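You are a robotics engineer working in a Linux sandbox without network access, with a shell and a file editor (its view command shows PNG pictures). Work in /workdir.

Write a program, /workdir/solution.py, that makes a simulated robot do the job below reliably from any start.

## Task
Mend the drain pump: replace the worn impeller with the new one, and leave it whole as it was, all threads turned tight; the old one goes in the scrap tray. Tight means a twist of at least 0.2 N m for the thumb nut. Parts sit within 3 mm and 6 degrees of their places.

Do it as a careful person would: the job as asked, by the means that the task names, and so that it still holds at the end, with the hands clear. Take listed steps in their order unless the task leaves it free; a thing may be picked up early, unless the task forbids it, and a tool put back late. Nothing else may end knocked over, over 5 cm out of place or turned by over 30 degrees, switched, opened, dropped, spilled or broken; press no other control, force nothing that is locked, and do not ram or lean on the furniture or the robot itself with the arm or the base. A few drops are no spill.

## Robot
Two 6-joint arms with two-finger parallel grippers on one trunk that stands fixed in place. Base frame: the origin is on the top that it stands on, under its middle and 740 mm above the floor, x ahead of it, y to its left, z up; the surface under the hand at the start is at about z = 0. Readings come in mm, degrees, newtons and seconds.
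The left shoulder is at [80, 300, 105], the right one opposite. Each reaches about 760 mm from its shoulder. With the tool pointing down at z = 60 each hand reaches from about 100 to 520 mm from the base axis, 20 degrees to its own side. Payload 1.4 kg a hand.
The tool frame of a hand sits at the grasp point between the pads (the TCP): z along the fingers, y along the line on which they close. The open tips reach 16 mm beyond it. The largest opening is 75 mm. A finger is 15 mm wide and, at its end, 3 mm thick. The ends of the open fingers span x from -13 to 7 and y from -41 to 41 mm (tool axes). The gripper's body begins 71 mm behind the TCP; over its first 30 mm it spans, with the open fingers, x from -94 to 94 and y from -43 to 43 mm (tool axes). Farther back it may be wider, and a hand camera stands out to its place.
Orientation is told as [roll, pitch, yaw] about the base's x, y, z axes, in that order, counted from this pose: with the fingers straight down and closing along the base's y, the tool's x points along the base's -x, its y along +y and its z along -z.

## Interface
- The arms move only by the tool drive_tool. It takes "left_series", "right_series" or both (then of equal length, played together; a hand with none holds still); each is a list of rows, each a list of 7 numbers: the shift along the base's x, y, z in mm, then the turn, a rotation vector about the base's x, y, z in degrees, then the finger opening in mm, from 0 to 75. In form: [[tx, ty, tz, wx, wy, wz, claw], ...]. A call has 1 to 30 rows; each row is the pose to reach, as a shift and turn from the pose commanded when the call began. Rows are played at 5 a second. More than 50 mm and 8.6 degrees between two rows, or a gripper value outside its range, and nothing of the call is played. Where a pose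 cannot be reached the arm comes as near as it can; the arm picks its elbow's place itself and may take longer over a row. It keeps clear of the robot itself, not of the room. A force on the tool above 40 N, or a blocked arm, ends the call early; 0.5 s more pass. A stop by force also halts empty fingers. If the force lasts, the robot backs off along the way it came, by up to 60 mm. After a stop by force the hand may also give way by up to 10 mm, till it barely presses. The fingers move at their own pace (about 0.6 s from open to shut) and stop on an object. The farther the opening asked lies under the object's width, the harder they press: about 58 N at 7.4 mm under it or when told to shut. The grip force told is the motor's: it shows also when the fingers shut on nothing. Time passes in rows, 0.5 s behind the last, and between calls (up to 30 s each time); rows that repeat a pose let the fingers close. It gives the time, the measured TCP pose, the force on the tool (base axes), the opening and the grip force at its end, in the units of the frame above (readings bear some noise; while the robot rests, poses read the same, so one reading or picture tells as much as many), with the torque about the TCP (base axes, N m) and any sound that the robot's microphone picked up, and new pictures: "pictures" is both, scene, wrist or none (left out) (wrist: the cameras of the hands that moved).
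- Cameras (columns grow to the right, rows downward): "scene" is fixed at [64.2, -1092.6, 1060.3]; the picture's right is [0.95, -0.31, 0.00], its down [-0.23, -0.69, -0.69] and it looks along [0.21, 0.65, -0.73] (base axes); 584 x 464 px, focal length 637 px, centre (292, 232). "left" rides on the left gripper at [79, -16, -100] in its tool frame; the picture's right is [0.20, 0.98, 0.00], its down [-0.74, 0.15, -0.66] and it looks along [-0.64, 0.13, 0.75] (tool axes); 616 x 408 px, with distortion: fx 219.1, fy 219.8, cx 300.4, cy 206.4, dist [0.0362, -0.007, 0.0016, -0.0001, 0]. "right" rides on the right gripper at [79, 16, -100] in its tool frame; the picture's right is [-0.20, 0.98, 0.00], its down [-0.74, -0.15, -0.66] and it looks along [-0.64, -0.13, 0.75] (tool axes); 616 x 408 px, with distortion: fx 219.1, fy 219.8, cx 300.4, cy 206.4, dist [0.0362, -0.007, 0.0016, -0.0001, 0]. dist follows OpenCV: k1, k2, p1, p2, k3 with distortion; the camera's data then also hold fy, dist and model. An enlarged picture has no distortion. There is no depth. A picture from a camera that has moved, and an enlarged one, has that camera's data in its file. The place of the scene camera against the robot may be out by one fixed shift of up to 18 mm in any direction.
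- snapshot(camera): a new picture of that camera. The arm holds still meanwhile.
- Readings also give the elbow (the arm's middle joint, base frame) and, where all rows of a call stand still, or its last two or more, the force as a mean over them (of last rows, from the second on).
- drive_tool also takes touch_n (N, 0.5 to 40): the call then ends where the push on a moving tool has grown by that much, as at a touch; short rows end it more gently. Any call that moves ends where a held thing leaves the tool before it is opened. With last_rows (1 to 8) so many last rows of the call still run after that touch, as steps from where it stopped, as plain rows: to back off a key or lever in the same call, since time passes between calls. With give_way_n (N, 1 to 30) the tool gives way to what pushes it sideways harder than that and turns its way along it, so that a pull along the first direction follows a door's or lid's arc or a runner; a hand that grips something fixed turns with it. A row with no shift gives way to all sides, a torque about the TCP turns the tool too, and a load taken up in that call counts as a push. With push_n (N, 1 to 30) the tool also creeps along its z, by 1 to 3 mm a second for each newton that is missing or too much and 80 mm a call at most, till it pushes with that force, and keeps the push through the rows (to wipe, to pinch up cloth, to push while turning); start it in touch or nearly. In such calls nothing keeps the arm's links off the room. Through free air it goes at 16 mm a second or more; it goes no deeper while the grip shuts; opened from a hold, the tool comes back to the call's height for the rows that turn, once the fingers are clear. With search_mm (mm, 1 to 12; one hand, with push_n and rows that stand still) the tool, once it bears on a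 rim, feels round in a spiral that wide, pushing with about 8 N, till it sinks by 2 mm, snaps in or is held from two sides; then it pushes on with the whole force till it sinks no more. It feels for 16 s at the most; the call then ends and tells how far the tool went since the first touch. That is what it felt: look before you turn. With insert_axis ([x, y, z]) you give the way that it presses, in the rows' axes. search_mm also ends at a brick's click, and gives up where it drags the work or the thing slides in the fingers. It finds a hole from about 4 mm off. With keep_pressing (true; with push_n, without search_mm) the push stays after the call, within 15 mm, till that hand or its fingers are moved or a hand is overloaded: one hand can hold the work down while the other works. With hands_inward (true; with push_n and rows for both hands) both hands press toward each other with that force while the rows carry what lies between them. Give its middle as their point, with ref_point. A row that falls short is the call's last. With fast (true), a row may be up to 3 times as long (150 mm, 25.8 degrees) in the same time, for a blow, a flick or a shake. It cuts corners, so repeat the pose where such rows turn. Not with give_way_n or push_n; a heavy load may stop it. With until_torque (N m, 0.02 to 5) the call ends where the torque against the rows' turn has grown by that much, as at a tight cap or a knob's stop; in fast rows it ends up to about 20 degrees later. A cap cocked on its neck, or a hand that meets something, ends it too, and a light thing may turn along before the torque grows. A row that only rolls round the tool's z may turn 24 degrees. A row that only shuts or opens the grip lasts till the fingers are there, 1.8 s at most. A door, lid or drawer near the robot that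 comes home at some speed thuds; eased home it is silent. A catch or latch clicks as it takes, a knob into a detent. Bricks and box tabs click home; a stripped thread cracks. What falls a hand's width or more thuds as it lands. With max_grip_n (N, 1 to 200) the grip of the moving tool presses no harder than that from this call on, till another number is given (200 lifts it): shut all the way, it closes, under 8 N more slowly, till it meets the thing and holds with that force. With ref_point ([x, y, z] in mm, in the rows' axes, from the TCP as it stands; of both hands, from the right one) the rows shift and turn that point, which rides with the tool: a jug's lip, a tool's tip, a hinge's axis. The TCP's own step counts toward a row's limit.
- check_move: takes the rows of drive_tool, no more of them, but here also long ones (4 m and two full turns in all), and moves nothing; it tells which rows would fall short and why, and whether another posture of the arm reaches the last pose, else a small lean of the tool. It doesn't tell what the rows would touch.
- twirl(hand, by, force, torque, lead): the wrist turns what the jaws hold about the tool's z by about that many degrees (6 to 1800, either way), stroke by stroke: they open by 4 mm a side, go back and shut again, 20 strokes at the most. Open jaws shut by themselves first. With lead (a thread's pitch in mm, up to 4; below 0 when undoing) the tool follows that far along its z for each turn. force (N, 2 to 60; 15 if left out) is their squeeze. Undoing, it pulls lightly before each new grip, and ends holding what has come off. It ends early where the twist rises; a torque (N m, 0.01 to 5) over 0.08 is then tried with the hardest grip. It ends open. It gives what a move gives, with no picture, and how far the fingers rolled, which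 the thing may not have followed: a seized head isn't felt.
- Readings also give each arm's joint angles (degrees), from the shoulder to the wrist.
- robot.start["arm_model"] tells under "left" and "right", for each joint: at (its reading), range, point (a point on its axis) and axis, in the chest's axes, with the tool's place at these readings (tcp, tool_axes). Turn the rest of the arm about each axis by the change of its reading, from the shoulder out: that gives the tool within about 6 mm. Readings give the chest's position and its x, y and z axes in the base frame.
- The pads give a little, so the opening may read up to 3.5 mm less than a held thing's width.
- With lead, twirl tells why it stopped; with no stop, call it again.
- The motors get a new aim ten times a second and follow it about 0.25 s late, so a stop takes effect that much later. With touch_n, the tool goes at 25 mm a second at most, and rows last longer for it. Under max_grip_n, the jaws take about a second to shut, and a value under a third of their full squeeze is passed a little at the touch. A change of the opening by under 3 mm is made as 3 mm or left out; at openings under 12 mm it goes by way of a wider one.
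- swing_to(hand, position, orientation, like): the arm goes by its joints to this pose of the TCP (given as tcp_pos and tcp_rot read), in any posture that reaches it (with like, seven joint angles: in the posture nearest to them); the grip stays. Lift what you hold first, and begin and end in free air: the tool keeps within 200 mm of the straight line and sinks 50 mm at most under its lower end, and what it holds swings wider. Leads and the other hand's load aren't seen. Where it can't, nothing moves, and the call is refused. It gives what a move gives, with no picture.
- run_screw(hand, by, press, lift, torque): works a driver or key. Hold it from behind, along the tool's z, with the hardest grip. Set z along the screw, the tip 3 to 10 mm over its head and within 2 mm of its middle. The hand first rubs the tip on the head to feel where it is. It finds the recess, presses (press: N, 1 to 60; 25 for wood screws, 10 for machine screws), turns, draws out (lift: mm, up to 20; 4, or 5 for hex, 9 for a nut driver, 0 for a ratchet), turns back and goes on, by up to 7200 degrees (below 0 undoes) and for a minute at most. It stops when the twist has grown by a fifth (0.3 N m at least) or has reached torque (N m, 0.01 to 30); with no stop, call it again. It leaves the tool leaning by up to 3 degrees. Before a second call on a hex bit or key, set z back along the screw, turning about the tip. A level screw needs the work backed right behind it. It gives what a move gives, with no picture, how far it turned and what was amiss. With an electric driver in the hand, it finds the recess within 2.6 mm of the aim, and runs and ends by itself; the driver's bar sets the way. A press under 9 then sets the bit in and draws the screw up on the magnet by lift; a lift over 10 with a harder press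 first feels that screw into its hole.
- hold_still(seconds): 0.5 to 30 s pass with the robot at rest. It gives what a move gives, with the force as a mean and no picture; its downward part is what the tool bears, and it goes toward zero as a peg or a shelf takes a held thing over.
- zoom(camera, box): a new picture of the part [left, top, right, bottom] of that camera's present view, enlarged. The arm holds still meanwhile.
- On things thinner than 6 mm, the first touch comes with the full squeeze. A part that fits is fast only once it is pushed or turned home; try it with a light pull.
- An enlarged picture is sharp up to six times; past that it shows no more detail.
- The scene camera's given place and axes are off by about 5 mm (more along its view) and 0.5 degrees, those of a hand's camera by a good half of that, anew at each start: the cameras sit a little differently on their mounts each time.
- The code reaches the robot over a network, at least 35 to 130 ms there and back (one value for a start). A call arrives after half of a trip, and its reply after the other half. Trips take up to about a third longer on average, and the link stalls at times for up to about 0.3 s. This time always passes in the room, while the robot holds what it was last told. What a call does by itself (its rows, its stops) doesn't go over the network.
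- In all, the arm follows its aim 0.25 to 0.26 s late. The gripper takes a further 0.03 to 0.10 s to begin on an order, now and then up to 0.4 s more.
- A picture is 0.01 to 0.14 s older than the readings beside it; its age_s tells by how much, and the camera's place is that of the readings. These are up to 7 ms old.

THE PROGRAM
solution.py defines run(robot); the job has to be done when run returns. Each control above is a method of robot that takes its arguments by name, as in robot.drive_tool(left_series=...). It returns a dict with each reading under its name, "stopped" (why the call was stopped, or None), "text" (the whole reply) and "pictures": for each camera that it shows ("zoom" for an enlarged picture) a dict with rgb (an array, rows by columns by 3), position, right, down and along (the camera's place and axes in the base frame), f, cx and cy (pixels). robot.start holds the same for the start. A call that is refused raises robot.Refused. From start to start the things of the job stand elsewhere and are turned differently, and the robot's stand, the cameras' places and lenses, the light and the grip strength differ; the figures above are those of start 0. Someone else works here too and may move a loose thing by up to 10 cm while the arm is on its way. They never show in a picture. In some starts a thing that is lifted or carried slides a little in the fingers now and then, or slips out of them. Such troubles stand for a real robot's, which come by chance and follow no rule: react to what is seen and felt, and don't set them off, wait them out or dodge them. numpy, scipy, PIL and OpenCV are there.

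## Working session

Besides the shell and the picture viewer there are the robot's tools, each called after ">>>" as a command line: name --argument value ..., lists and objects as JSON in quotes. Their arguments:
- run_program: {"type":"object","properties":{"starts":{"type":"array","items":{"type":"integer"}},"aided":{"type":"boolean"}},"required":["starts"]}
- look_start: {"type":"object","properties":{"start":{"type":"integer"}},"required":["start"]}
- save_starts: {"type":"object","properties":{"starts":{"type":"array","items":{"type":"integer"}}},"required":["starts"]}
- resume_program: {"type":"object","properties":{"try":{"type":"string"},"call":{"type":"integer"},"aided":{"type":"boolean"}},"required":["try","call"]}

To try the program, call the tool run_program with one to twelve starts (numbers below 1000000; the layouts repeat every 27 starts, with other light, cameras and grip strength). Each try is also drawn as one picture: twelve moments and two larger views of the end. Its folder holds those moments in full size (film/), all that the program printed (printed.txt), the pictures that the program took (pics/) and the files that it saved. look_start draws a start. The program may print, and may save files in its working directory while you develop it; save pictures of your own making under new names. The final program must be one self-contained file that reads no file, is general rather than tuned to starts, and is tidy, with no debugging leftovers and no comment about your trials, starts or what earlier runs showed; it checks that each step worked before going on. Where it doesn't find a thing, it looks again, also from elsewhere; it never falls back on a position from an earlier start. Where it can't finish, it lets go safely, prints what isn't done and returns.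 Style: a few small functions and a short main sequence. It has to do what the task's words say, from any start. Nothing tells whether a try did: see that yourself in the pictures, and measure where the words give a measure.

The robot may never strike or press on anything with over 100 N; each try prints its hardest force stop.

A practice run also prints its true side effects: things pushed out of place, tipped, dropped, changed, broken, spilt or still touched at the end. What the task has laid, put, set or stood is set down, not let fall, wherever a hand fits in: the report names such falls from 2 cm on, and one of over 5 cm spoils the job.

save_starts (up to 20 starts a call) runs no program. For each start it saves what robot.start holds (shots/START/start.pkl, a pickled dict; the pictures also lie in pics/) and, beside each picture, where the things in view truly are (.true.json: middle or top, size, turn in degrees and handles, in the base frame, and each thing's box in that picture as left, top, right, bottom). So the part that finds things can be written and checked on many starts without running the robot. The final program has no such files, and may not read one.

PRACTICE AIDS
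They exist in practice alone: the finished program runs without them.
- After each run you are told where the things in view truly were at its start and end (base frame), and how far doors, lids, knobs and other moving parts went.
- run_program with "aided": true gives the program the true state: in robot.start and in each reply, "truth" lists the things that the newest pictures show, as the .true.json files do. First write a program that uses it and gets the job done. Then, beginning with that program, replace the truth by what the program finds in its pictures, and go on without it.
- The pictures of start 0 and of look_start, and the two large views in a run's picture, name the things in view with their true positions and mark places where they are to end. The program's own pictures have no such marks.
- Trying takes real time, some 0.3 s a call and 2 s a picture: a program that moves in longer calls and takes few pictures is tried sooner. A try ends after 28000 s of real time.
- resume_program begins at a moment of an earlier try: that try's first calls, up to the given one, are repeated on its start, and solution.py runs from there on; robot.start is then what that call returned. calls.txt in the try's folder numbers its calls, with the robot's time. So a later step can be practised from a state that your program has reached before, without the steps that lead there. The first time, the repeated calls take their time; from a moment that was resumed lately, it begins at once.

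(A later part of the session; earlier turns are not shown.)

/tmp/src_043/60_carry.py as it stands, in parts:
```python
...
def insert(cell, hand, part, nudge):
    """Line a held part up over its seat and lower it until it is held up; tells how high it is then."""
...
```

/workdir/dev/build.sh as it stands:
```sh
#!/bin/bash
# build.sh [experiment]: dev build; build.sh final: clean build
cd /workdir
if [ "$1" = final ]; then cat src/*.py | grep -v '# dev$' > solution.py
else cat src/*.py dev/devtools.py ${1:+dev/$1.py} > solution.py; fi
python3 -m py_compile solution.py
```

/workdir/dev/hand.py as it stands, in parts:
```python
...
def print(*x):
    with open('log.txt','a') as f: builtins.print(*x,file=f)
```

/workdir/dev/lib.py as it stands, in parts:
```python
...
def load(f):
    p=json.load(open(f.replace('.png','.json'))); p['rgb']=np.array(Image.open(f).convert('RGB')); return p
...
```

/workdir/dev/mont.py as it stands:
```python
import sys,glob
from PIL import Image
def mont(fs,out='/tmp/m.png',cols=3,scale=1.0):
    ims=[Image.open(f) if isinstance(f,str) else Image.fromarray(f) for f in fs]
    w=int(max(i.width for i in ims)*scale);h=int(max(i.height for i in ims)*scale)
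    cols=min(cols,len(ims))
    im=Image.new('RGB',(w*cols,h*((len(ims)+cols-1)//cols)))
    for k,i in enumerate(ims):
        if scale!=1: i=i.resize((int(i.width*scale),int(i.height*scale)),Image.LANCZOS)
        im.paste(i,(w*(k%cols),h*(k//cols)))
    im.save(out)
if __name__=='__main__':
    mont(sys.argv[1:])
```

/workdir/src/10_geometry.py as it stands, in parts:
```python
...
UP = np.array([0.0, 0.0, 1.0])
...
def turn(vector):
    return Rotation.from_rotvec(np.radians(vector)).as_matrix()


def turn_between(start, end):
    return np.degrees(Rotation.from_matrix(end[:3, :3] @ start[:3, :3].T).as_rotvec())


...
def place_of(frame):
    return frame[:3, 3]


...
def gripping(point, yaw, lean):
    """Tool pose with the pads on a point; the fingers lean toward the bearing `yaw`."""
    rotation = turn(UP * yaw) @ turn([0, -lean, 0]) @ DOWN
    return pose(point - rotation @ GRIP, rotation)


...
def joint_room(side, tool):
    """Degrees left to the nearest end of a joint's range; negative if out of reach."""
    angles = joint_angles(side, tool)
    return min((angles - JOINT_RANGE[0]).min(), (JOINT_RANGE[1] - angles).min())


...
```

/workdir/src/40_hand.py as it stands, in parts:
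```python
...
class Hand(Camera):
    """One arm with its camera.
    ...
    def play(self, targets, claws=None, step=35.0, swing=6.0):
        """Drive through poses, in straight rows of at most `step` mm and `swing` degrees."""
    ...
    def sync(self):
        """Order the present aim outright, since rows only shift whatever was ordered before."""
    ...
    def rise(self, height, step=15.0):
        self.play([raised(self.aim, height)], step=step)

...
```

>>> run_program --starts '[2000,2001,2002,2003,2004,2005,2006,2007,2008,2009,2010,2011]'

```text
start 2000: the program ran to its end; ended at 1190 s after 811 calls; force stops 0; side effects: none; picture: runs/044_start2000/film.png
truly, at the start (base frame, mm): drain pump motor middle [216.0, -115.0, 51.0], turned -18.0 degrees; new impeller middle [479.0, -357.0, 12.0], turned -171.0 degrees; pump cover middle [215.0, -118.0, 96.0], turned -18.0 degrees; thumb nut middle [233.0, -61.0, 99.0], turned -18.0 degrees; thumb nut middle [161.0, -126.0, 99.0], turned -18.0 degrees; thumb nut middle [253.0, -156.0, 99.0], turned -18.0 degrees; worn impeller middle [216.0, -115.0, 82.0], turned -18.0 degrees; pump scrap top [430.0, -73.0, 4.0], turned -22.0 degrees; coiled drain hose middle [460.0, 310.0, 39.0], turned -90.0 degrees; scrap tray middle [430.0, -73.0, 14.0], turned -22.0 degrees; leaflet middle [676.0, -241.0, 133.0], turned -90.0 degrees; tool case middle [470.0, -730.0, 58.0], turned -2.0 degrees
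truly, at the end (base frame, mm): drain pump motor middle [212.0, -115.0, 51.0], turned -22.0 degrees; new impeller middle [212.0, -115.0, 82.0], turned -20.0 degrees; pump cover middle [211.0, -118.0, 96.0], turned -22.0 degrees; thumb nut middle [233.0, -63.0, 99.0], turned -157.0 degrees; thumb nut middle [157.0, -123.0, 99.0], turned -90.0 degrees; thumb nut middle [247.0, -159.0, 99.0], turned 65.0 degrees; worn impeller middle [436.0, -73.0, 16.0], turned -52.0 degrees; pump scrap top [430.0, -73.0, 4.0], turned -22.0 degrees; coiled drain hose middle [460.0, 310.0, 39.0], turned -90.0 degrees; scrap tray middle [430.0, -73.0, 14.0], turned -22.0 degrees
A thumb nut is tight, at 0.41 N m.
A thumb nut is tight, at 0.41 N m.
A thumb nut is tight, at 0.41 N m.
The pump is mended.

start 2001: the program ran to its end; ended at 1156 s after 805 calls; force stops 0; side effects: none; picture: runs/044_start2001/film.png
truly, at the start (base frame, mm): drain pump motor middle [387.0, -258.0, 51.0], turned -119.0 degrees; new impeller middle [402.0, -433.0, 12.0], turned -9.0 degrees; pump cover middle [384.0, -256.0, 96.0], turned -119.0 degrees; thumb nut middle [436.0, -285.0, 99.0], turned -119.0 degrees; thumb nut middle [386.0, -202.0, 99.0], turned -119.0 degrees; thumb nut middle [339.0, -287.0, 99.0], turned -119.0 degrees; pump scrap top [310.0, -64.0, 4.0], turned -87.0 degrees; coiled drain hose middle [410.0, 260.0, 39.0], turned -90.0 degrees; tool case middle [420.0, -780.0, 58.0], turned -2.0 degrees; scrap tray middle [310.0, -64.0, 14.0], turned -87.0 degrees
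truly, at the end (base frame, mm): drain pump motor middle [379.0, -259.0, 51.0], turned -120.0 degrees; new impeller middle [379.0, -258.0, 82.0], turned 0.0 degrees; pump cover middle [376.0, -256.0, 96.0], turned -120.0 degrees; thumb nut middle [428.0, -287.0, 99.0], turned -55.0 degrees; thumb nut middle [380.0, -203.0, 99.0], turned -68.0 degrees; thumb nut middle [331.0, -286.0, 99.0], turned -47.0 degrees; worn impeller middle [312.0, -69.0, 16.0], turned -117.0 degrees; pump scrap top [310.0, -64.0, 4.0], turned -87.0 degrees; coiled drain hose middle [410.0, 260.0, 39.0], turned -90.0 degrees
A thumb nut is tight, at 0.41 N m.
A thumb nut is tight, at 0.44 N m.
A thumb nut is tight, at 0.39 N m.
The pump is mended.

start 2002: the program ran to its end; ended at 1168 s after 766 calls; force stops 0; side effects: none; picture: runs/044_start2002/film.png
truly, at the start (base frame, mm): drain pump motor middle [215.0, -66.0, 51.0], turned -72.0 degrees; new impeller middle [215.0, -278.0, 12.0], turned -96.0 degrees; pump cover middle [211.0, -67.0, 96.0], turned -72.0 degrees; thumb nut middle [268.0, -49.0, 99.0], turned -72.0 degrees; thumb nut middle [173.0, -28.0, 99.0], turned -72.0 degrees; thumb nut middle [203.0, -121.0, 99.0], turned -72.0 degrees; pump scrap top [402.0, -202.0, 4.0], turned 113.0 degrees; coiled drain hose middle [460.0, 310.0, 39.0], turned -90.0 degrees; scrap tray middle [402.0, -202.0, 14.0], turned 113.0 degrees; leaflet middle [681.0, -319.0, 133.0], turned -89.0 degrees; tool case middle [470.0, -730.0, 58.0], turned -2.0 degrees
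truly, at the end (base frame, mm): drain pump motor middle [212.0, -67.0, 51.0], turned -74.0 degrees; new impeller middle [212.0, -67.0, 82.0], turned -74.0 degrees; pump cover middle [208.0, -68.0, 96.0], turned -74.0 degrees; thumb nut middle [265.0, -52.0, 99.0], turned -122.0 degrees; thumb nut middle [171.0, -28.0, 99.0], turned -159.0 degrees; thumb nut middle [198.0, -122.0, 99.0], turned -39.0 degrees; worn impeller middle [405.0, -202.0, 16.0], turned -98.0 degrees; pump scrap top [402.0, -202.0, 4.0], turned 113.0 degrees; coiled drain hose middle [460.0, 310.0, 39.0], turned -90.0 degrees; scrap tray middle [402.0, -202.0, 14.0], turned 113.0 degrees
A thumb nut is tight, at 0.40 N m.
A thumb nut is tight, at 0.45 N m.
A thumb nut is tight, at 0.40 N m.
The pump is mended.

start 2003: the program ran to its end; ended at 1215 s after 781 calls; force stops 0; side effects: none; picture: runs/044_start2003/film.png
truly, at the start (base frame, mm): drain pump motor middle [456.0, -315.0, 51.0], turned -105.0 degrees; new impeller middle [245.0, -280.0, 12.0], turned 28.0 degrees; pump cover middle [452.0, -314.0, 96.0], turned -105.0 degrees; thumb nut middle [510.0, -330.0, 99.0], turned -105.0 degrees; thumb nut middle [442.0, -261.0, 99.0], turned -105.0 degrees; thumb nut middle [416.0, -354.0, 99.0], turned -105.0 degrees; pump scrap top [395.0, -99.0, 4.0], turned -111.0 degrees; coiled drain hose middle [460.0, 210.0, 39.0], turned -90.0 degrees; tool case middle [470.0, -830.0, 58.0], turned -2.0 degrees; scrap tray middle [395.0, -99.0, 14.0], turned -111.0 degrees
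truly, at the end (base frame, mm): drain pump motor middle [455.0, -315.0, 51.0], turned -106.0 degrees; new impeller middle [455.0, -315.0, 82.0], turned 14.0 degrees; pump cover middle [452.0, -314.0, 96.0], turned -107.0 degrees; thumb nut middle [509.0, -331.0, 99.0], turned -81.0 degrees; thumb nut middle [442.0, -261.0, 99.0], turned -160.0 degrees; thumb nut middle [415.0, -354.0, 99.0], turned -65.0 degrees; worn impeller middle [398.0, -101.0, 16.0], turned -51.0 degrees; pump scrap top [395.0, -99.0, 4.0], turned -111.0 degrees; coiled drain hose middle [460.0, 210.0, 39.0], turned -90.0 degrees
A thumb nut is tight, at 0.47 N m.
A thumb nut is tight, at 0.40 N m.
A thumb nut is tight, at 0.42 N m.
The pump is mended.

start 2004: the program ran to its end; ended at 1185 s after 791 calls; force stops 0; side effects: none; picture: runs/044_start2004/film.png
truly, at the start (base frame, mm): drain pump motor middle [455.0, -342.0, 51.0], turned -77.0 degrees; new impeller middle [282.0, -441.0, 12.0], turned 29.0 degrees; pump cover middle [452.0, -343.0, 96.0], turned -77.0 degrees; thumb nut middle [510.0, -329.0, 99.0], turned -77.0 degrees; thumb nut middle [417.0, -301.0, 99.0], turned -77.0 degrees; thumb nut middle [439.0, -396.0, 99.0], turned -77.0 degrees; pump scrap top [387.0, -143.0, 4.0], turned -62.0 degrees; coiled drain hose middle [460.0, 210.0, 39.0], turned -90.0 degrees; tool case middle [470.0, -830.0, 58.0], turned -2.0 degrees
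truly, at the end (base frame, mm): drain pump motor middle [455.0, -339.0, 51.0], turned -76.0 degrees; new impeller middle [455.0, -339.0, 82.0], turned 43.0 degrees; pump cover middle [451.0, -340.0, 96.0], turned -76.0 degrees; thumb nut middle [509.0, -326.0, 99.0], turned -72.0 degrees; thumb nut middle [416.0, -299.0, 99.0], turned 128.0 degrees; thumb nut middle [439.0, -393.0, 99.0], turned -4.0 degrees; worn impeller middle [391.0, -142.0, 16.0], turned -32.0 degrees; pump scrap top [387.0, -143.0, 4.0], turned -62.0 degrees; coiled drain hose middle [460.0, 210.0, 39.0], turned -90.0 degrees
A thumb nut is tight, at 0.44 N m.
A thumb nut is tight, at 0.41 N m.
A thumb nut is tight, at 0.44 N m.
The pump is mended.

start 2005: the program ran to its end; ended at 1309 s after 853 calls; force stops 0; side effects: none; picture: runs/044_start2005/film.png
truly, at the start (base frame, mm): drain pump motor middle [379.0, -368.0, 51.0], turned -144.0 degrees; new impeller middle [382.0, -564.0, 12.0], turned -25.0 degrees; pump cover middle [377.0, -365.0, 96.0], turned -144.0 degrees; thumb nut middle [412.0, -413.0, 99.0], turned -144.0 degrees; thumb nut middle [402.0, -317.0, 99.0], turned -144.0 degrees; thumb nut middle [324.0, -374.0, 99.0], turned -144.0 degrees; pump scrap top [285.0, -120.0, 4.0], turned -104.0 degrees; coiled drain hose middle [460.0, 210.0, 39.0], turned -90.0 degrees; tool case middle [470.0, -830.0, 58.0], turned -2.0 degrees; scrap tray middle [285.0, -120.0, 14.0], turned -104.0 degrees
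truly, at the end (base frame, mm): drain pump motor middle [369.0, -371.0, 51.0], turned -145.0 degrees; new impeller middle [369.0, -371.0, 82.0], turned -25.0 degrees; pump cover middle [367.0, -367.0, 96.0], turned -145.0 degrees; thumb nut middle [402.0, -417.0, 99.0], turned -99.0 degrees; thumb nut middle [393.0, -320.0, 99.0], turned -175.0 degrees; thumb nut middle [313.0, -376.0, 99.0], turned -81.0 degrees; worn impeller middle [285.0, -120.0, 16.0], turned -105.0 degrees; pump scrap top [285.0, -120.0, 4.0], turned -104.0 degrees; coiled drain hose middle [460.0, 210.0, 39.0], turned -90.0 degrees
A thumb nut is tight, at 0.43 N m.
A thumb nut is tight, at 0.45 N m.
A thumb nut is tight, at 0.40 N m.
The pump is mended.

start 2006: the program ran to its end; ended at 1121 s after 764 calls; force stops 0; side effects: none; picture: runs/044_start2006/film.png
truly, at the start (base frame, mm): drain pump motor middle [290.0, -397.0, 51.0], turned -130.0 degrees; new impeller middle [457.0, -404.0, 12.0], turned 27.0 degrees; pump cover middle [287.0, -395.0, 96.0], turned -130.0 degrees; thumb nut middle [333.0, -433.0, 99.0], turned -130.0 degrees; thumb nut middle [300.0, -342.0, 99.0], turned -130.0 degrees; thumb nut middle [237.0, -416.0, 99.0], turned -130.0 degrees; pump scrap top [344.0, -122.0, 4.0], turned -88.0 degrees; coiled drain hose middle [410.0, 210.0, 39.0], turned -90.0 degrees; tool case middle [420.0, -830.0, 58.0], turned -2.0 degrees; scrap tray middle [344.0, -122.0, 14.0], turned -88.0 degrees
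truly, at the end (base frame, mm): drain pump motor middle [291.0, -399.0, 51.0], turned -130.0 degrees; pump cover middle [289.0, -396.0, 96.0], turned -130.0 degrees; thumb nut middle [334.0, -435.0, 99.0], turned -100.0 degrees; thumb nut middle [300.0, -344.0, 99.0], turned -79.0 degrees; thumb nut middle [238.0, -418.0, 99.0], turned -86.0 degrees; worn impeller middle [348.0, -123.0, 16.0], turned -58.0 degrees; pump scrap top [344.0, -122.0, 4.0], turned -88.0 degrees; coiled drain hose middle [410.0, 210.0, 39.0], turned -90.0 degrees
A thumb nut is tight, at 0.44 N m.
A thumb nut is tight, at 0.41 N m.
A thumb nut is tight, at 0.42 N m.
The pump is mended.

start 2007: the program ran to its end; ended at 1243 s after 786 calls; force stops 0; side effects: none; picture: runs/044_start2007/film.png
truly, at the start (base frame, mm): drain pump motor middle [210.0, -64.0, 51.0], turned -57.0 degrees; new impeller middle [433.0, -3.0, 12.0], turned -50.0 degrees; pump cover middle [207.0, -66.0, 96.0], turned -57.0 degrees; thumb nut middle [256.0, -33.0, 99.0], turned -57.0 degrees; thumb nut middle [159.0, -39.0, 99.0], turned -57.0 degrees; thumb nut middle [213.0, -120.0, 99.0], turned -57.0 degrees; pump scrap top [379.0, 191.0, 4.0], turned -116.0 degrees; scrap tray middle [379.0, 191.0, 14.0], turned -116.0 degrees; coiled drain hose middle [410.0, 460.0, 39.0], turned -90.0 degrees; leaflet middle [630.0, -126.0, 133.0], turned -79.0 degrees; tool case middle [420.0, -580.0, 58.0], turned -2.0 degrees
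truly, at the end (base frame, mm): drain pump motor middle [210.0, -63.0, 51.0], turned -56.0 degrees; new impeller middle [210.0, -63.0, 82.0], turned -55.0 degrees; pump cover middle [206.0, -65.0, 96.0], turned -56.0 degrees; thumb nut middle [256.0, -31.0, 99.0], turned -132.0 degrees; thumb nut middle [160.0, -39.0, 99.0], turned -55.0 degrees; thumb nut middle [214.0, -119.0, 99.0], turned -13.0 degrees; worn impeller middle [381.0, 189.0, 16.0], turned 3.0 degrees; pump scrap top [379.0, 191.0, 4.0], turned -116.0 degrees; coiled drain hose middle [410.0, 460.0, 39.0], turned -90.0 degrees; scrap tray middle [379.0, 191.0, 14.0], turned -116.0 degrees; tool case middle [420.0, -580.0, 58.0], turned -2.0 degrees
A thumb nut is tight, at 0.46 N m.
A thumb nut is tight, at 0.43 N m.
A thumb nut is tight, at 0.40 N m.
The pump is mended.

start 2008: the program ran to its end; ended at 1143 s after 760 calls; force stops 0; side effects: none; picture: runs/044_start2008/film.png
truly, at the start (base frame, mm): drain pump motor middle [302.0, 135.0, 51.0], turned 21.0 degrees; new impeller middle [458.0, 190.0, 12.0], turned 178.0 degrees; pump cover middle [304.0, 132.0, 96.0], turned 21.0 degrees; thumb nut middle [282.0, 187.0, 99.0], turned 21.0 degrees; thumb nut middle [267.0, 91.0, 99.0], turned 21.0 degrees; thumb nut middle [358.0, 127.0, 99.0], turned 21.0 degrees; pump scrap top [224.0, -88.0, 4.0], turned -29.0 degrees; leaflet middle [379.0, 359.0, 133.0], turned -2.0 degrees; scrap tray middle [224.0, -88.0, 14.0], turned -29.0 degrees
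truly, at the end (base frame, mm): drain pump motor middle [304.0, 137.0, 51.0], turned 20.0 degrees; new impeller middle [304.0, 137.0, 82.0], turned 81.0 degrees; pump cover middle [305.0, 133.0, 96.0], turned 20.0 degrees; thumb nut middle [284.0, 189.0, 99.0], turned -73.0 degrees; thumb nut middle [268.0, 93.0, 99.0], turned 53.0 degrees; thumb nut middle [359.0, 127.0, 99.0], turned 102.0 degrees; worn impeller middle [226.0, -86.0, 16.0], turned 2.0 degrees; pump scrap top [224.0, -88.0, 4.0], turned -29.0 degrees; leaflet middle [379.0, 359.0, 133.0], turned -2.0 degrees; scrap tray middle [224.0, -88.0, 14.0], turned -29.0 degrees
A thumb nut is tight, at 0.44 N m.
A thumb nut is tight, at 0.43 N m.
A thumb nut is tight, at 0.44 N m.
The pump is mended.

start 2009: the program ran to its end; ended at 929 s after 599 calls; force stops 0; side effects: none; picture: runs/044_start2009/film.png
truly, at the start (base frame, mm): drain pump motor middle [389.0, -287.0, 51.0], turned -89.0 degrees; new impeller middle [415.0, -478.0, 12.0], turned -22.0 degrees; pump cover middle [385.0, -287.0, 96.0], turned -89.0 degrees; thumb nut middle [445.0, -286.0, 99.0], turned -89.0 degrees; thumb nut middle [360.0, -239.0, 99.0], turned -89.0 degrees; thumb nut middle [361.0, -336.0, 99.0], turned -89.0 degrees; worn impeller middle [389.0, -287.0, 82.0], turned -89.0 degrees; pump scrap top [365.0, -61.0, 4.0], turned -81.0 degrees; coiled drain hose middle [460.0, 210.0, 39.0], turned -90.0 degrees; scrap tray middle [365.0, -61.0, 14.0], turned -81.0 degrees; leaflet middle [708.0, -359.0, 133.0], turned -94.0 degrees
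truly, at the end (base frame, mm): drain pump motor middle [390.0, -287.0, 51.0], turned -90.0 degrees; pump cover middle [386.0, -287.0, 96.0], turned -90.0 degrees; thumb nut middle [446.0, -287.0, 99.0], turned -21.0 degrees; thumb nut middle [170.0, 55.0, 13.0], turned -147.0 degrees; thumb nut middle [267.0, -399.0, 9.0], turned -36.0 degrees; worn impeller middle [369.0, -64.0, 16.0], turned -111.0 degrees; pump scrap top [365.0, -61.0, 4.0], turned -81.0 degrees; coiled drain hose middle [460.0, 210.0, 39.0], turned -90.0 degrees; scrap tray middle [365.0, -61.0, 14.0], turned -81.0 degrees
A thumb nut is tight, at 0.39 N m.
Gave up: the left arm stopped (out of reach). Not done: mount the thumb nut, mount the thumb nut, scrap the worn impeller

start 2010: the program ran to its end; ended at 1241 s after 865 calls; force stops 0; side effects: none; picture: runs/044_start2010/film.png
truly, at the start (base frame, mm): drain pump motor middle [240.0, -88.0, 51.0], turned -55.0 degrees; new impeller middle [366.0, -333.0, 12.0], turned -79.0 degrees; pump cover middle [237.0, -90.0, 96.0], turned -55.0 degrees; thumb nut middle [286.0, -56.0, 99.0], turned -55.0 degrees; thumb nut middle [189.0, -64.0, 99.0], turned -55.0 degrees; thumb nut middle [245.0, -144.0, 99.0], turned -55.0 degrees; pump scrap top [475.0, -25.0, 4.0], turned -69.0 degrees; coiled drain hose middle [460.0, 410.0, 39.0], turned -90.0 degrees; scrap tray middle [475.0, -25.0, 14.0], turned -69.0 degrees; leaflet middle [692.0, -130.0, 133.0], turned -96.0 degrees; tool case middle [470.0, -630.0, 58.0], turned -2.0 degrees
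truly, at the end (base frame, mm): drain pump motor middle [234.0, -87.0, 51.0], turned -59.0 degrees; pump cover middle [231.0, -88.0, 96.0], turned -59.0 degrees; thumb nut middle [282.0, -58.0, 99.0], turned -85.0 degrees; thumb nut middle [185.0, -59.0, 99.0], turned -26.0 degrees; thumb nut middle [235.0, -143.0, 99.0], turned -40.0 degrees; worn impeller middle [475.0, -26.0, 16.0], turned -39.0 degrees; pump scrap top [475.0, -25.0, 4.0], turned -69.0 degrees; coiled drain hose middle [460.0, 410.0, 39.0], turned -90.0 degrees
A thumb nut is tight, at 0.40 N m.
A thumb nut is tight, at 0.42 N m.
A thumb nut is tight, at 0.39 N m.
The pump is mended.

start 2011: the program ran to its end; ended at 1174 s after 799 calls; force stops 0; side effects: none; picture: runs/044_start2011/film.png
truly, at the start (base frame, mm): drain pump motor middle [202.0, 23.0, 51.0], turned -162.0 degrees; new impeller middle [167.0, -186.0, 12.0], turned 140.0 degrees; pump cover middle [201.0, 26.0, 96.0], turned -162.0 degrees; thumb nut middle [220.0, -30.0, 99.0], turned -162.0 degrees; thumb nut middle [239.0, 65.0, 99.0], turned -162.0 degrees; thumb nut middle [147.0, 34.0, 99.0], turned -162.0 degrees; pump scrap top [425.0, 126.0, 4.0], turned -120.0 degrees; leaflet middle [425.0, -332.0, 133.0], turned -126.0 degrees; scrap tray middle [425.0, 126.0, 14.0], turned -120.0 degrees; coiled drain hose middle [686.0, 247.0, 39.0], turned -135.0 degrees; tool case middle [-42.0, -495.0, 58.0], turned -47.0 degrees
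truly, at the end (base frame, mm): drain pump motor middle [202.0, 21.0, 51.0], turned -164.0 degrees; new impeller middle [202.0, 21.0, 82.0], turned 136.0 degrees; pump cover middle [201.0, 24.0, 96.0], turned -165.0 degrees; thumb nut middle [217.0, -33.0, 99.0], turned -135.0 degrees; thumb nut middle [241.0, 61.0, 99.0], turned -95.0 degrees; thumb nut middle [147.0, 34.0, 99.0], turned -75.0 degrees; worn impeller middle [426.0, 125.0, 16.0], turned -121.0 degrees; pump scrap top [425.0, 126.0, 4.0], turned -120.0 degrees; leaflet middle [425.0, -332.0, 133.0], turned -126.0 degrees; scrap tray middle [425.0, 126.0, 14.0], turned -120.0 degrees
A thumb nut is tight, at 0.42 N m.
A thumb nut is tight, at 0.39 N m.
A thumb nut is tight, at 0.50 N m.
The pump is mended.
```

View /workdir/runs/044_start2009/film.png

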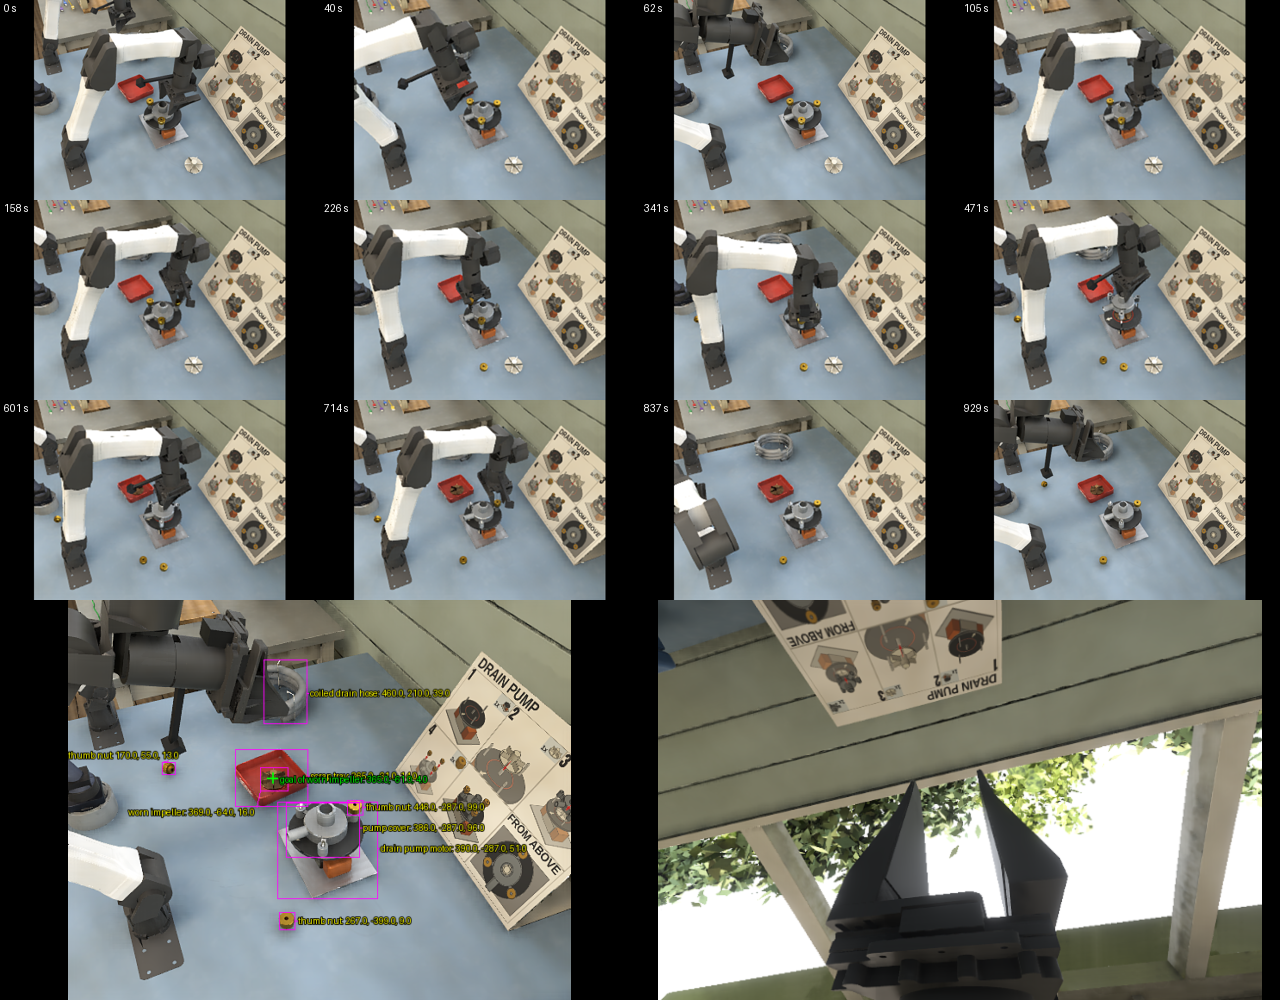

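```bash
cd /workdir && cp solution.py /tmp/final_044.py; tail -n 95 runs/044_start2009/calls.txt | cut -c1-200; ls runs/044_start2009/pics | tail -12; grep -v 'drive_tool$\|zoom$' runs/044_start2009/calls.txt | head -60
```

```text
505 793.7 s drive_tool
506 794.7 s drive_tool
507 795.5 s drive_tool
508 797.0 s drive_tool
509 799.4 s drive_tool
510 799.5 s zoom
511 801.3 s drive_tool
512 806.7 s drive_tool
513 808.8 s drive_tool
514 810.8 s drive_tool
515 816.8 s drive_tool
516 816.9 s zoom
517 819.4 s drive_tool
518 820.4 s drive_tool
519 821.3 s drive_tool
520 822.1 s swing_to
521 828.3 s drive_tool
522 830.3 s drive_tool
523 832.3 s drive_tool
524 837.2 s drive_tool
525 837.4 s zoom
526 839.6 s drive_tool
527 839.7 s zoom
528 842.1 s drive_tool
529 842.2 s zoom
530 843.5 s drive_tool
531 843.6 s zoom
532 844.8 s drive_tool
533 845.9 s drive_tool
534 851.8 s drive_tool
535 852.0 s snapshot
536 852.1 s zoom
537 854.2 s drive_tool
538 855.1 s drive_tool
539 855.9 s drive_tool
540 856.7 s drive_tool
541 857.5 s drive_tool
542 858.4 s drive_tool
543 859.2 s drive_tool
544 860.0 s drive_tool
545 860.8 s drive_tool
546 861.9 s drive_tool
547 863.3 s drive_tool
548 863.4 s zoom
549 870.1 s drive_tool
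550 872.1 s drive_tool
551 874.1 s drive_tool
552 878.9 s drive_tool
553 879.0 s zoom
554 881.3 s drive_tool
555 881.4 s zoom
556 883.9 s drive_tool
557 884.0 s zoom
558 885.3 s drive_tool
559 885.4 s zoom
560 886.6 s drive_tool
561 887.8 s drive_tool
562 890.1 s drive_tool
563 890.2 s snapshot
564 890.4 s zoom
565 892.5 s drive_tool
566 893.3 s drive_tool
567 894.1 s drive_tool
568 895.0 s drive_tool
569 895.8 s drive_tool
570 896.6 s drive_tool
571 897.4 s drive_tool
572 898.3 s drive_tool
573 899.1 s drive_tool
574 900.1 s drive_tool
575 901.5 s drive_tool
576 901.7 s zoom
577 905.3 s drive_tool
578 905.4 s zoom
579 906.8 s drive_tool
580 907.6 s drive_tool
581 908.4 s drive_tool
582 909.8 s drive_tool
583 910.6 s drive_tool
584 911.4 s drive_tool
585 912.2 s drive_tool
586 913.1 s drive_tool
587 913.9 s drive_tool
588 914.7 s drive_tool
589 915.5 s drive_tool
590 916.4 s drive_tool
591 917.2 s drive_tool
592 918.0 s drive_tool
593 918.8 s drive_tool
594 919.7 s drive_tool
595 920.5 s drive_tool
596 921.3 s drive_tool
597 922.1 s drive_tool
598 926.4 s drive_tool
599 928.5 s drive_tool
605_zoom.json
605_zoom.png
607_zoom.json
607_zoom.png
611_left.json
611_left.png
612_zoom.json
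612_zoom.png
624_zoom.json
624_zoom.png
626_zoom.json
626_zoom.png
3 3.6 s swing_to
6 7.1 s swing_to
9 9.5 s snapshot
15 20.6 s snapshot
18 23.9 s snapshot
23 35.0 s snapshot
28 42.4 s snapshot
31 52.7 s snapshot
34 56.0 s snapshot
35 56.4 s snapshot
38 61.6 s snapshot
39 61.8 s snapshot
94 185.9 s snapshot
154 302.8 s swing_to
156 305.1 s snapshot
158 306.7 s snapshot
234 439.2 s snapshot
261 475.8 s snapshot
288 512.5 s swing_to
289 512.6 s snapshot
291 514.2 s snapshot
520 822.1 s swing_to
535 852.0 s snapshot
563 890.2 s snapshot
```

```bash
cd /workdir && cat > solution.py <<'EOF'
def run(robot):
    print('START', robot.start['text'])
    def go(name, rows):
        try:
            r = robot.drive_tool(left_series=rows); print(name, '\n'.join(l for l in r['text'].split('\n') if not l.startswith(('right', 'chest'))))
        except robot.Refused as e: print(name, 'refused', e)
    go('ZERO', [[0, 0, 0, 0, 0, 0, 50]])
    go('UP', [[0, 0, 45, 0, 0, 0, 50]])
EOF
python3 dev/mont.py 2>/dev/null; python3 - <<'EOF'
import sys,glob,json,os; sys.path.insert(0,'/workdir/dev')
from mont import mont
import numpy as np
from PIL import Image
fs=sorted(glob.glob('/workdir/runs/044_start2009/pics/*.png'),key=lambda f:int(os.path.basename(f).split('_')[0]))[-15:]
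for f in fs: print(os.path.basename(f), np.round(json.load(open(f.replace('.png','.json')))['position']))
mont([np.array(Image.open(f).convert('RGB')) for f in fs],cols=4)
EOF
```

```text
572_zoom.png [   7. -214.   83.]
574_zoom.png [ -10. -213.   73.]
576_zoom.png [ -12. -212.   75.]
578_zoom.png [ -13. -211.   59.]
582_right.png [ 253. -156.  102.]
583_zoom.png [ 253. -156.  102.]
595_zoom.png [ 255. -151.   87.]
600_zoom.png [ 88. -23. 171.]
603_zoom.png [113. -19. 152.]
605_zoom.png [114. -22. 152.]
607_zoom.png [114. -22. 139.]
611_left.png [129. 138. 173.]
612_zoom.png [129. 138. 173.]
624_zoom.png [128. 139. 152.]
626_zoom.png [ 97. 177. 101.]
```

>>> resume_program --try "044_start2009" --call 579 --aided true

```text
start 2009: the program ran to its end; ended at 908 s after 2 calls; force stops 0; side effects: none; picture: runs/045_start2009/film.png
truly, at the start (base frame, mm): drain pump motor middle [389.0, -287.0, 51.0], turned -89.0 degrees; new impeller middle [415.0, -478.0, 12.0], turned -22.0 degrees; pump cover middle [385.0, -287.0, 96.0], turned -89.0 degrees; thumb nut middle [445.0, -286.0, 99.0], turned -89.0 degrees; thumb nut middle [360.0, -239.0, 99.0], turned -89.0 degrees; thumb nut middle [361.0, -336.0, 99.0], turned -89.0 degrees; worn impeller middle [389.0, -287.0, 82.0], turned -89.0 degrees; pump scrap top [365.0, -61.0, 4.0], turned -81.0 degrees; coiled drain hose middle [460.0, 210.0, 39.0], turned -90.0 degrees; scrap tray middle [365.0, -61.0, 14.0], turned -81.0 degrees; leaflet middle [708.0, -359.0, 133.0], turned -94.0 degrees
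truly, at the end (base frame, mm): drain pump motor middle [390.0, -287.0, 51.0], turned -90.0 degrees; pump cover middle [386.0, -287.0, 96.0], turned -90.0 degrees; thumb nut middle [446.0, -287.0, 99.0], turned -21.0 degrees; thumb nut middle [170.0, 55.0, 13.0], turned -147.0 degrees; thumb nut middle [267.0, -399.0, 9.0], turned -36.0 degrees; worn impeller middle [369.0, -64.0, 16.0], turned -111.0 degrees; pump scrap top [365.0, -61.0, 4.0], turned -81.0 degrees; scrap tray middle [365.0, -61.0, 14.0], turned -81.0 degrees; coiled drain hose middle [460.0, 210.0, 39.0], turned -90.0 degrees
START clock: 906.8
left_tcp_pos: [167.2, 75.1, 34.8]
left_tcp_rot: [-1.7, -36.5, -59.3]
left_force: [-0.8, -0.1, 2.6]
left_ft_torque: [0.1, -0.02, 0.0]
left_finger_gap: 41.9
left_gripper_force: 0.0
left_joint angles: [64.7, -25.8, 0.0, 150.1, 19.2, 91.5, 4.4]
left_elbow: [19.1, 386.1, 343.0]
left hand out of reach, approached as far as the arm can: row 3 (row 3: the arm would meet the robot's body; short by 8.0 mm and 2.0 degrees)
right_tcp_pos: [305.6, -294.3, 372.2]
right_tcp_rot: [-0.3, -70.5, 1.3]
right_force: [0.0, -0.8, 2.1]
right_ft_torque: [-0.01, 0.05, 0.03]
right_finger_gap: 40.9
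right_gripper_force: 0.0
right_joint angles: [1.9, -37.9, 0.0, 95.9, 51.5, 90.9, 0.2]
right_elbow: [-82.0, -304.9, 313.0]
left joints allow a turn about the tool's z of: [130.0, -120.0]
chest position: [0.0, 0.1, 104.9]
chest axes: [[1.0, 0.0, 0.0], [0.0, 1.0, 0.0], [0.0, 0.0, 1.0]]
ZERO clock: 907.6
left_tcp_pos: [166.5, 75.5, 34.0]
left_tcp_rot: [-1.6, -36.2, -59.4]
left_force: [0.1, 1.7, 0.9]
left_mean force: [0.4, 1.02, 0.69]
left_ft_torque: [0.06, 0.01, -0.05]
left_finger_gap: 49.6
left_gripper_force: 0.0
left_joint angles: [64.9, -25.6, 0.0, 150.1, 19.2, 91.6, 4.4]
left_elbow: [20.1, 384.9, 343.0]
left joints allow a turn about the tool's z of: [130.0, -120.0]
UP clock: 908.4
left_tcp_pos: [166.4, 76.9, 72.7]
left_tcp_rot: [-1.6, -35.8, -59.5]
left_force: [0.6, 0.7, -3.5]
left_ft_torque: [-0.08, -0.07, 0.0]
left_finger_gap: 49.6
left_gripper_force: 0.0
left_joint angles: [64.8, -28.5, 0.0, 142.2, 30.5, 91.5, 4.3]
left_elbow: [14.8, 396.0, 337.1]
left joints allow a turn about the tool's z of: [130.0, -120.0]
```

View /tmp/m.png

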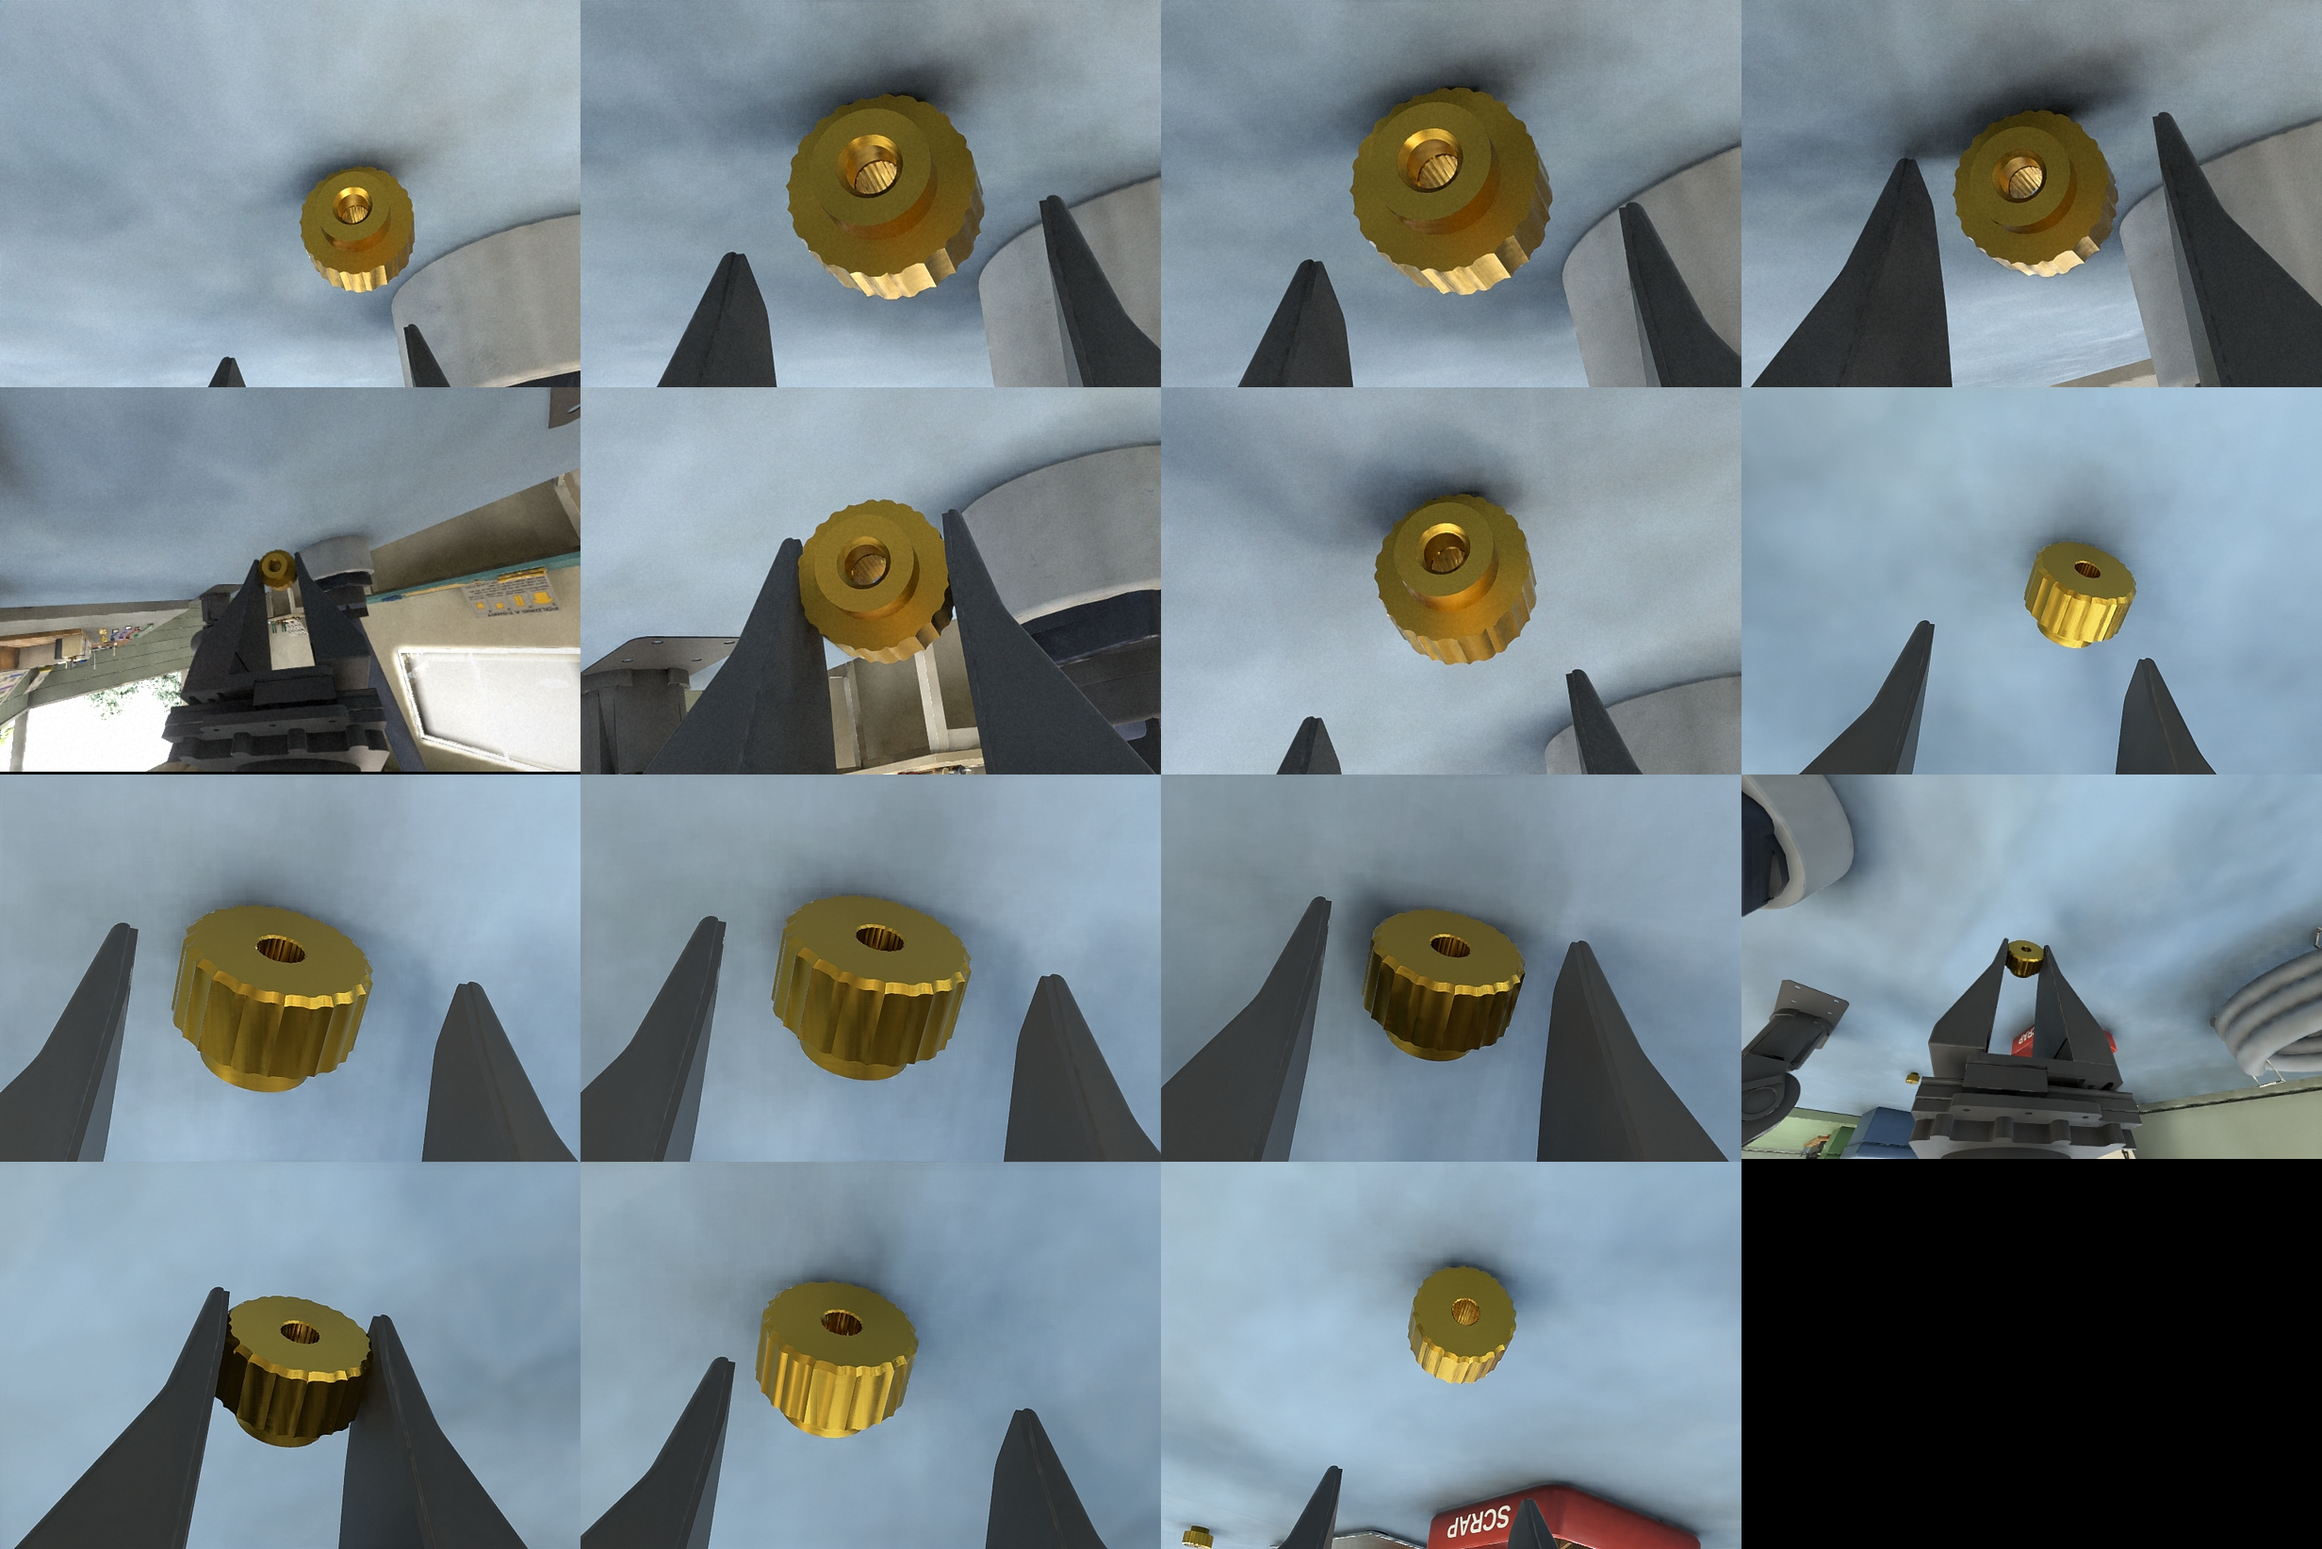

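```bash
cd /workdir && cat > dev/e46.py <<'EOF'
def run(robot):
    hand = Hand(robot, 'left'); hand.rise(40); hand.play([hand.home]); hand.sync()
    other = Hand(robot, 'right'); other.rise(40); other.play([other.home, other.rest])
    out = []
    for az, z, lean, dy in itertools.product((0, -65), (13, 100), (-36, 0, 10, 26, 36, 42), (-90, -60, -30, 0, 30, 60, 90)):
        radii = np.arange(370, 100, -10)
        tools = [gripping(hand.shoulder * (1, 1, 0) + turn(UP * az) @ (r, 0, z), az + dy, lean) for r in radii]
        ok = [joint_room('left', t) > 0 for t in tools]
        if not any(ok): continue
        radii = radii[ok]; tools = [t for t, k in zip(tools, ok) if k]
        rows = [[float(v) for v in (*(place_of(t) - place_of(hand.order)), *turn_between(hand.order, t), 41)] for t in tools]
        try: text = robot.check_move(left_series=rows)['text']
        except robot.Refused as e: text = 'refused %s' % e
        out.append((az, z, lean, dy, radii, text))
    pickle.dump(out, open('probe.pkl', 'wb'))
EOF
dev/build.sh e46
```

```text
(no output)
```

>>> run_program --starts '[0]' --aided true

```text
start 0: the program ran to its end; ended at 24 s after 163 calls; force stops 0; side effects: none; picture: runs/046_start0/film.png
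truly, at the start (base frame, mm): drain pump motor middle [253.0, -267.0, 51.0], turned -95.0 degrees; new impeller middle [254.0, -454.0, 12.0], turned -139.0 degrees; pump cover middle [249.0, -267.0, 96.0], turned -95.0 degrees; thumb nut middle [309.0, -272.0, 99.0], turned -95.0 degrees; thumb nut middle [230.0, -216.0, 99.0], turned -95.0 degrees; thumb nut middle [220.0, -312.0, 99.0], turned -95.0 degrees; pump scrap top [424.0, -205.0, 4.0], turned -88.0 degrees; coiled drain hose middle [460.0, 260.0, 39.0], turned -90.0 degrees; scrap tray middle [424.0, -205.0, 14.0], turned -88.0 degrees; leaflet middle [663.0, -375.0, 133.0], turned -76.0 degrees
truly, at the end (base frame, mm): drain pump motor middle [253.0, -267.0, 51.0], turned -95.0 degrees; new impeller middle [254.0, -454.0, 12.0], turned -139.0 degrees; pump cover middle [249.0, -267.0, 96.0], turned -95.0 degrees; thumb nut middle [309.0, -272.0, 99.0], turned -95.0 degrees; thumb nut middle [230.0, -216.0, 99.0], turned -95.0 degrees; thumb nut middle [220.0, -312.0, 99.0], turned -95.0 degrees; pump scrap top [424.0, -205.0, 4.0], turned -88.0 degrees; coiled drain hose middle [460.0, 260.0, 39.0], turned -90.0 degrees; scrap tray middle [424.0, -205.0, 14.0], turned -88.0 degrees
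```

```bash
cd /workdir && cp /tmp/final_044.py solution.py && python3 - <<'EOF'
import pickle
o=pickle.load(open('runs/046_start0/probe.pkl','rb'))
for x in o[20:24]+o[30:33]: print(x[:4],x[4][[0,-1]],x[5][:420].replace('\n',' | '))
EOF
```

```text
(0, 13, 10, 90) [370 110] left hand would fall short: row 25, 26, 27 (row 25: the arm would meet the robot's body; short by 4.0 mm and 0.0 degrees; no clear posture reaches the last pose from here; it does with the tool turned by [-21.0, 21.0, 4.0] degrees about the base axes)
(0, 13, 26, -90) [370 110] left hand would fall short: row 26, 27 (row 26: the arm would meet the robot's body; short by 13.0 mm and 0.0 degrees; no clear posture reaches the last pose from here; it does with the tool turned by [0.0, 27.0, -13.0] degrees about the base axes)
(0, 13, 26, -60) [370 110] left hand would fall short: row 25, 26, 27 (row 25: the arm would meet the robot's body; short by 5.0 mm and 0.0 degrees; no clear posture reaches the last pose from here; it does with the tool turned by [-13.0, 23.0, -13.0] degrees about the base axes)
(0, 13, 26, -30) [370 110] left hand would fall short: row 21, 22, 23, 24, 25, 26, 27 (row 21: the arm would meet the robot's body; short by 4.0 mm and 0.0 degrees; no clear posture reaches the last pose from here; it does with the tool turned by [-6.0, 28.0, -9.0] degrees about the base axes)
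(0, 13, 36, -30) [370 110] left hand would fall short: row 20, 21, 22, 23, 24, 25, 26, 27 (row 20: the arm would meet the robot's body; short by 7.0 mm and 0.0 degrees; no clear posture reaches the last pose from here)
(0, 13, 36, 0) [370 110] left hand would fall short: row 18, 19, 20, 21, 22, 23, 24, 25, 26, 27 (row 18: the arm would meet the robot's body; short by 8.0 mm and 0.0 degrees; no clear posture reaches the last pose from here)
(0, 13, 36, 30) [370 110] left hand would fall short: row 22, 23, 24, 25, 26, 27 (row 22: the arm would meet the robot's body; short by 11.0 mm and 0.0 degrees; no clear posture reaches the last pose from here)
```

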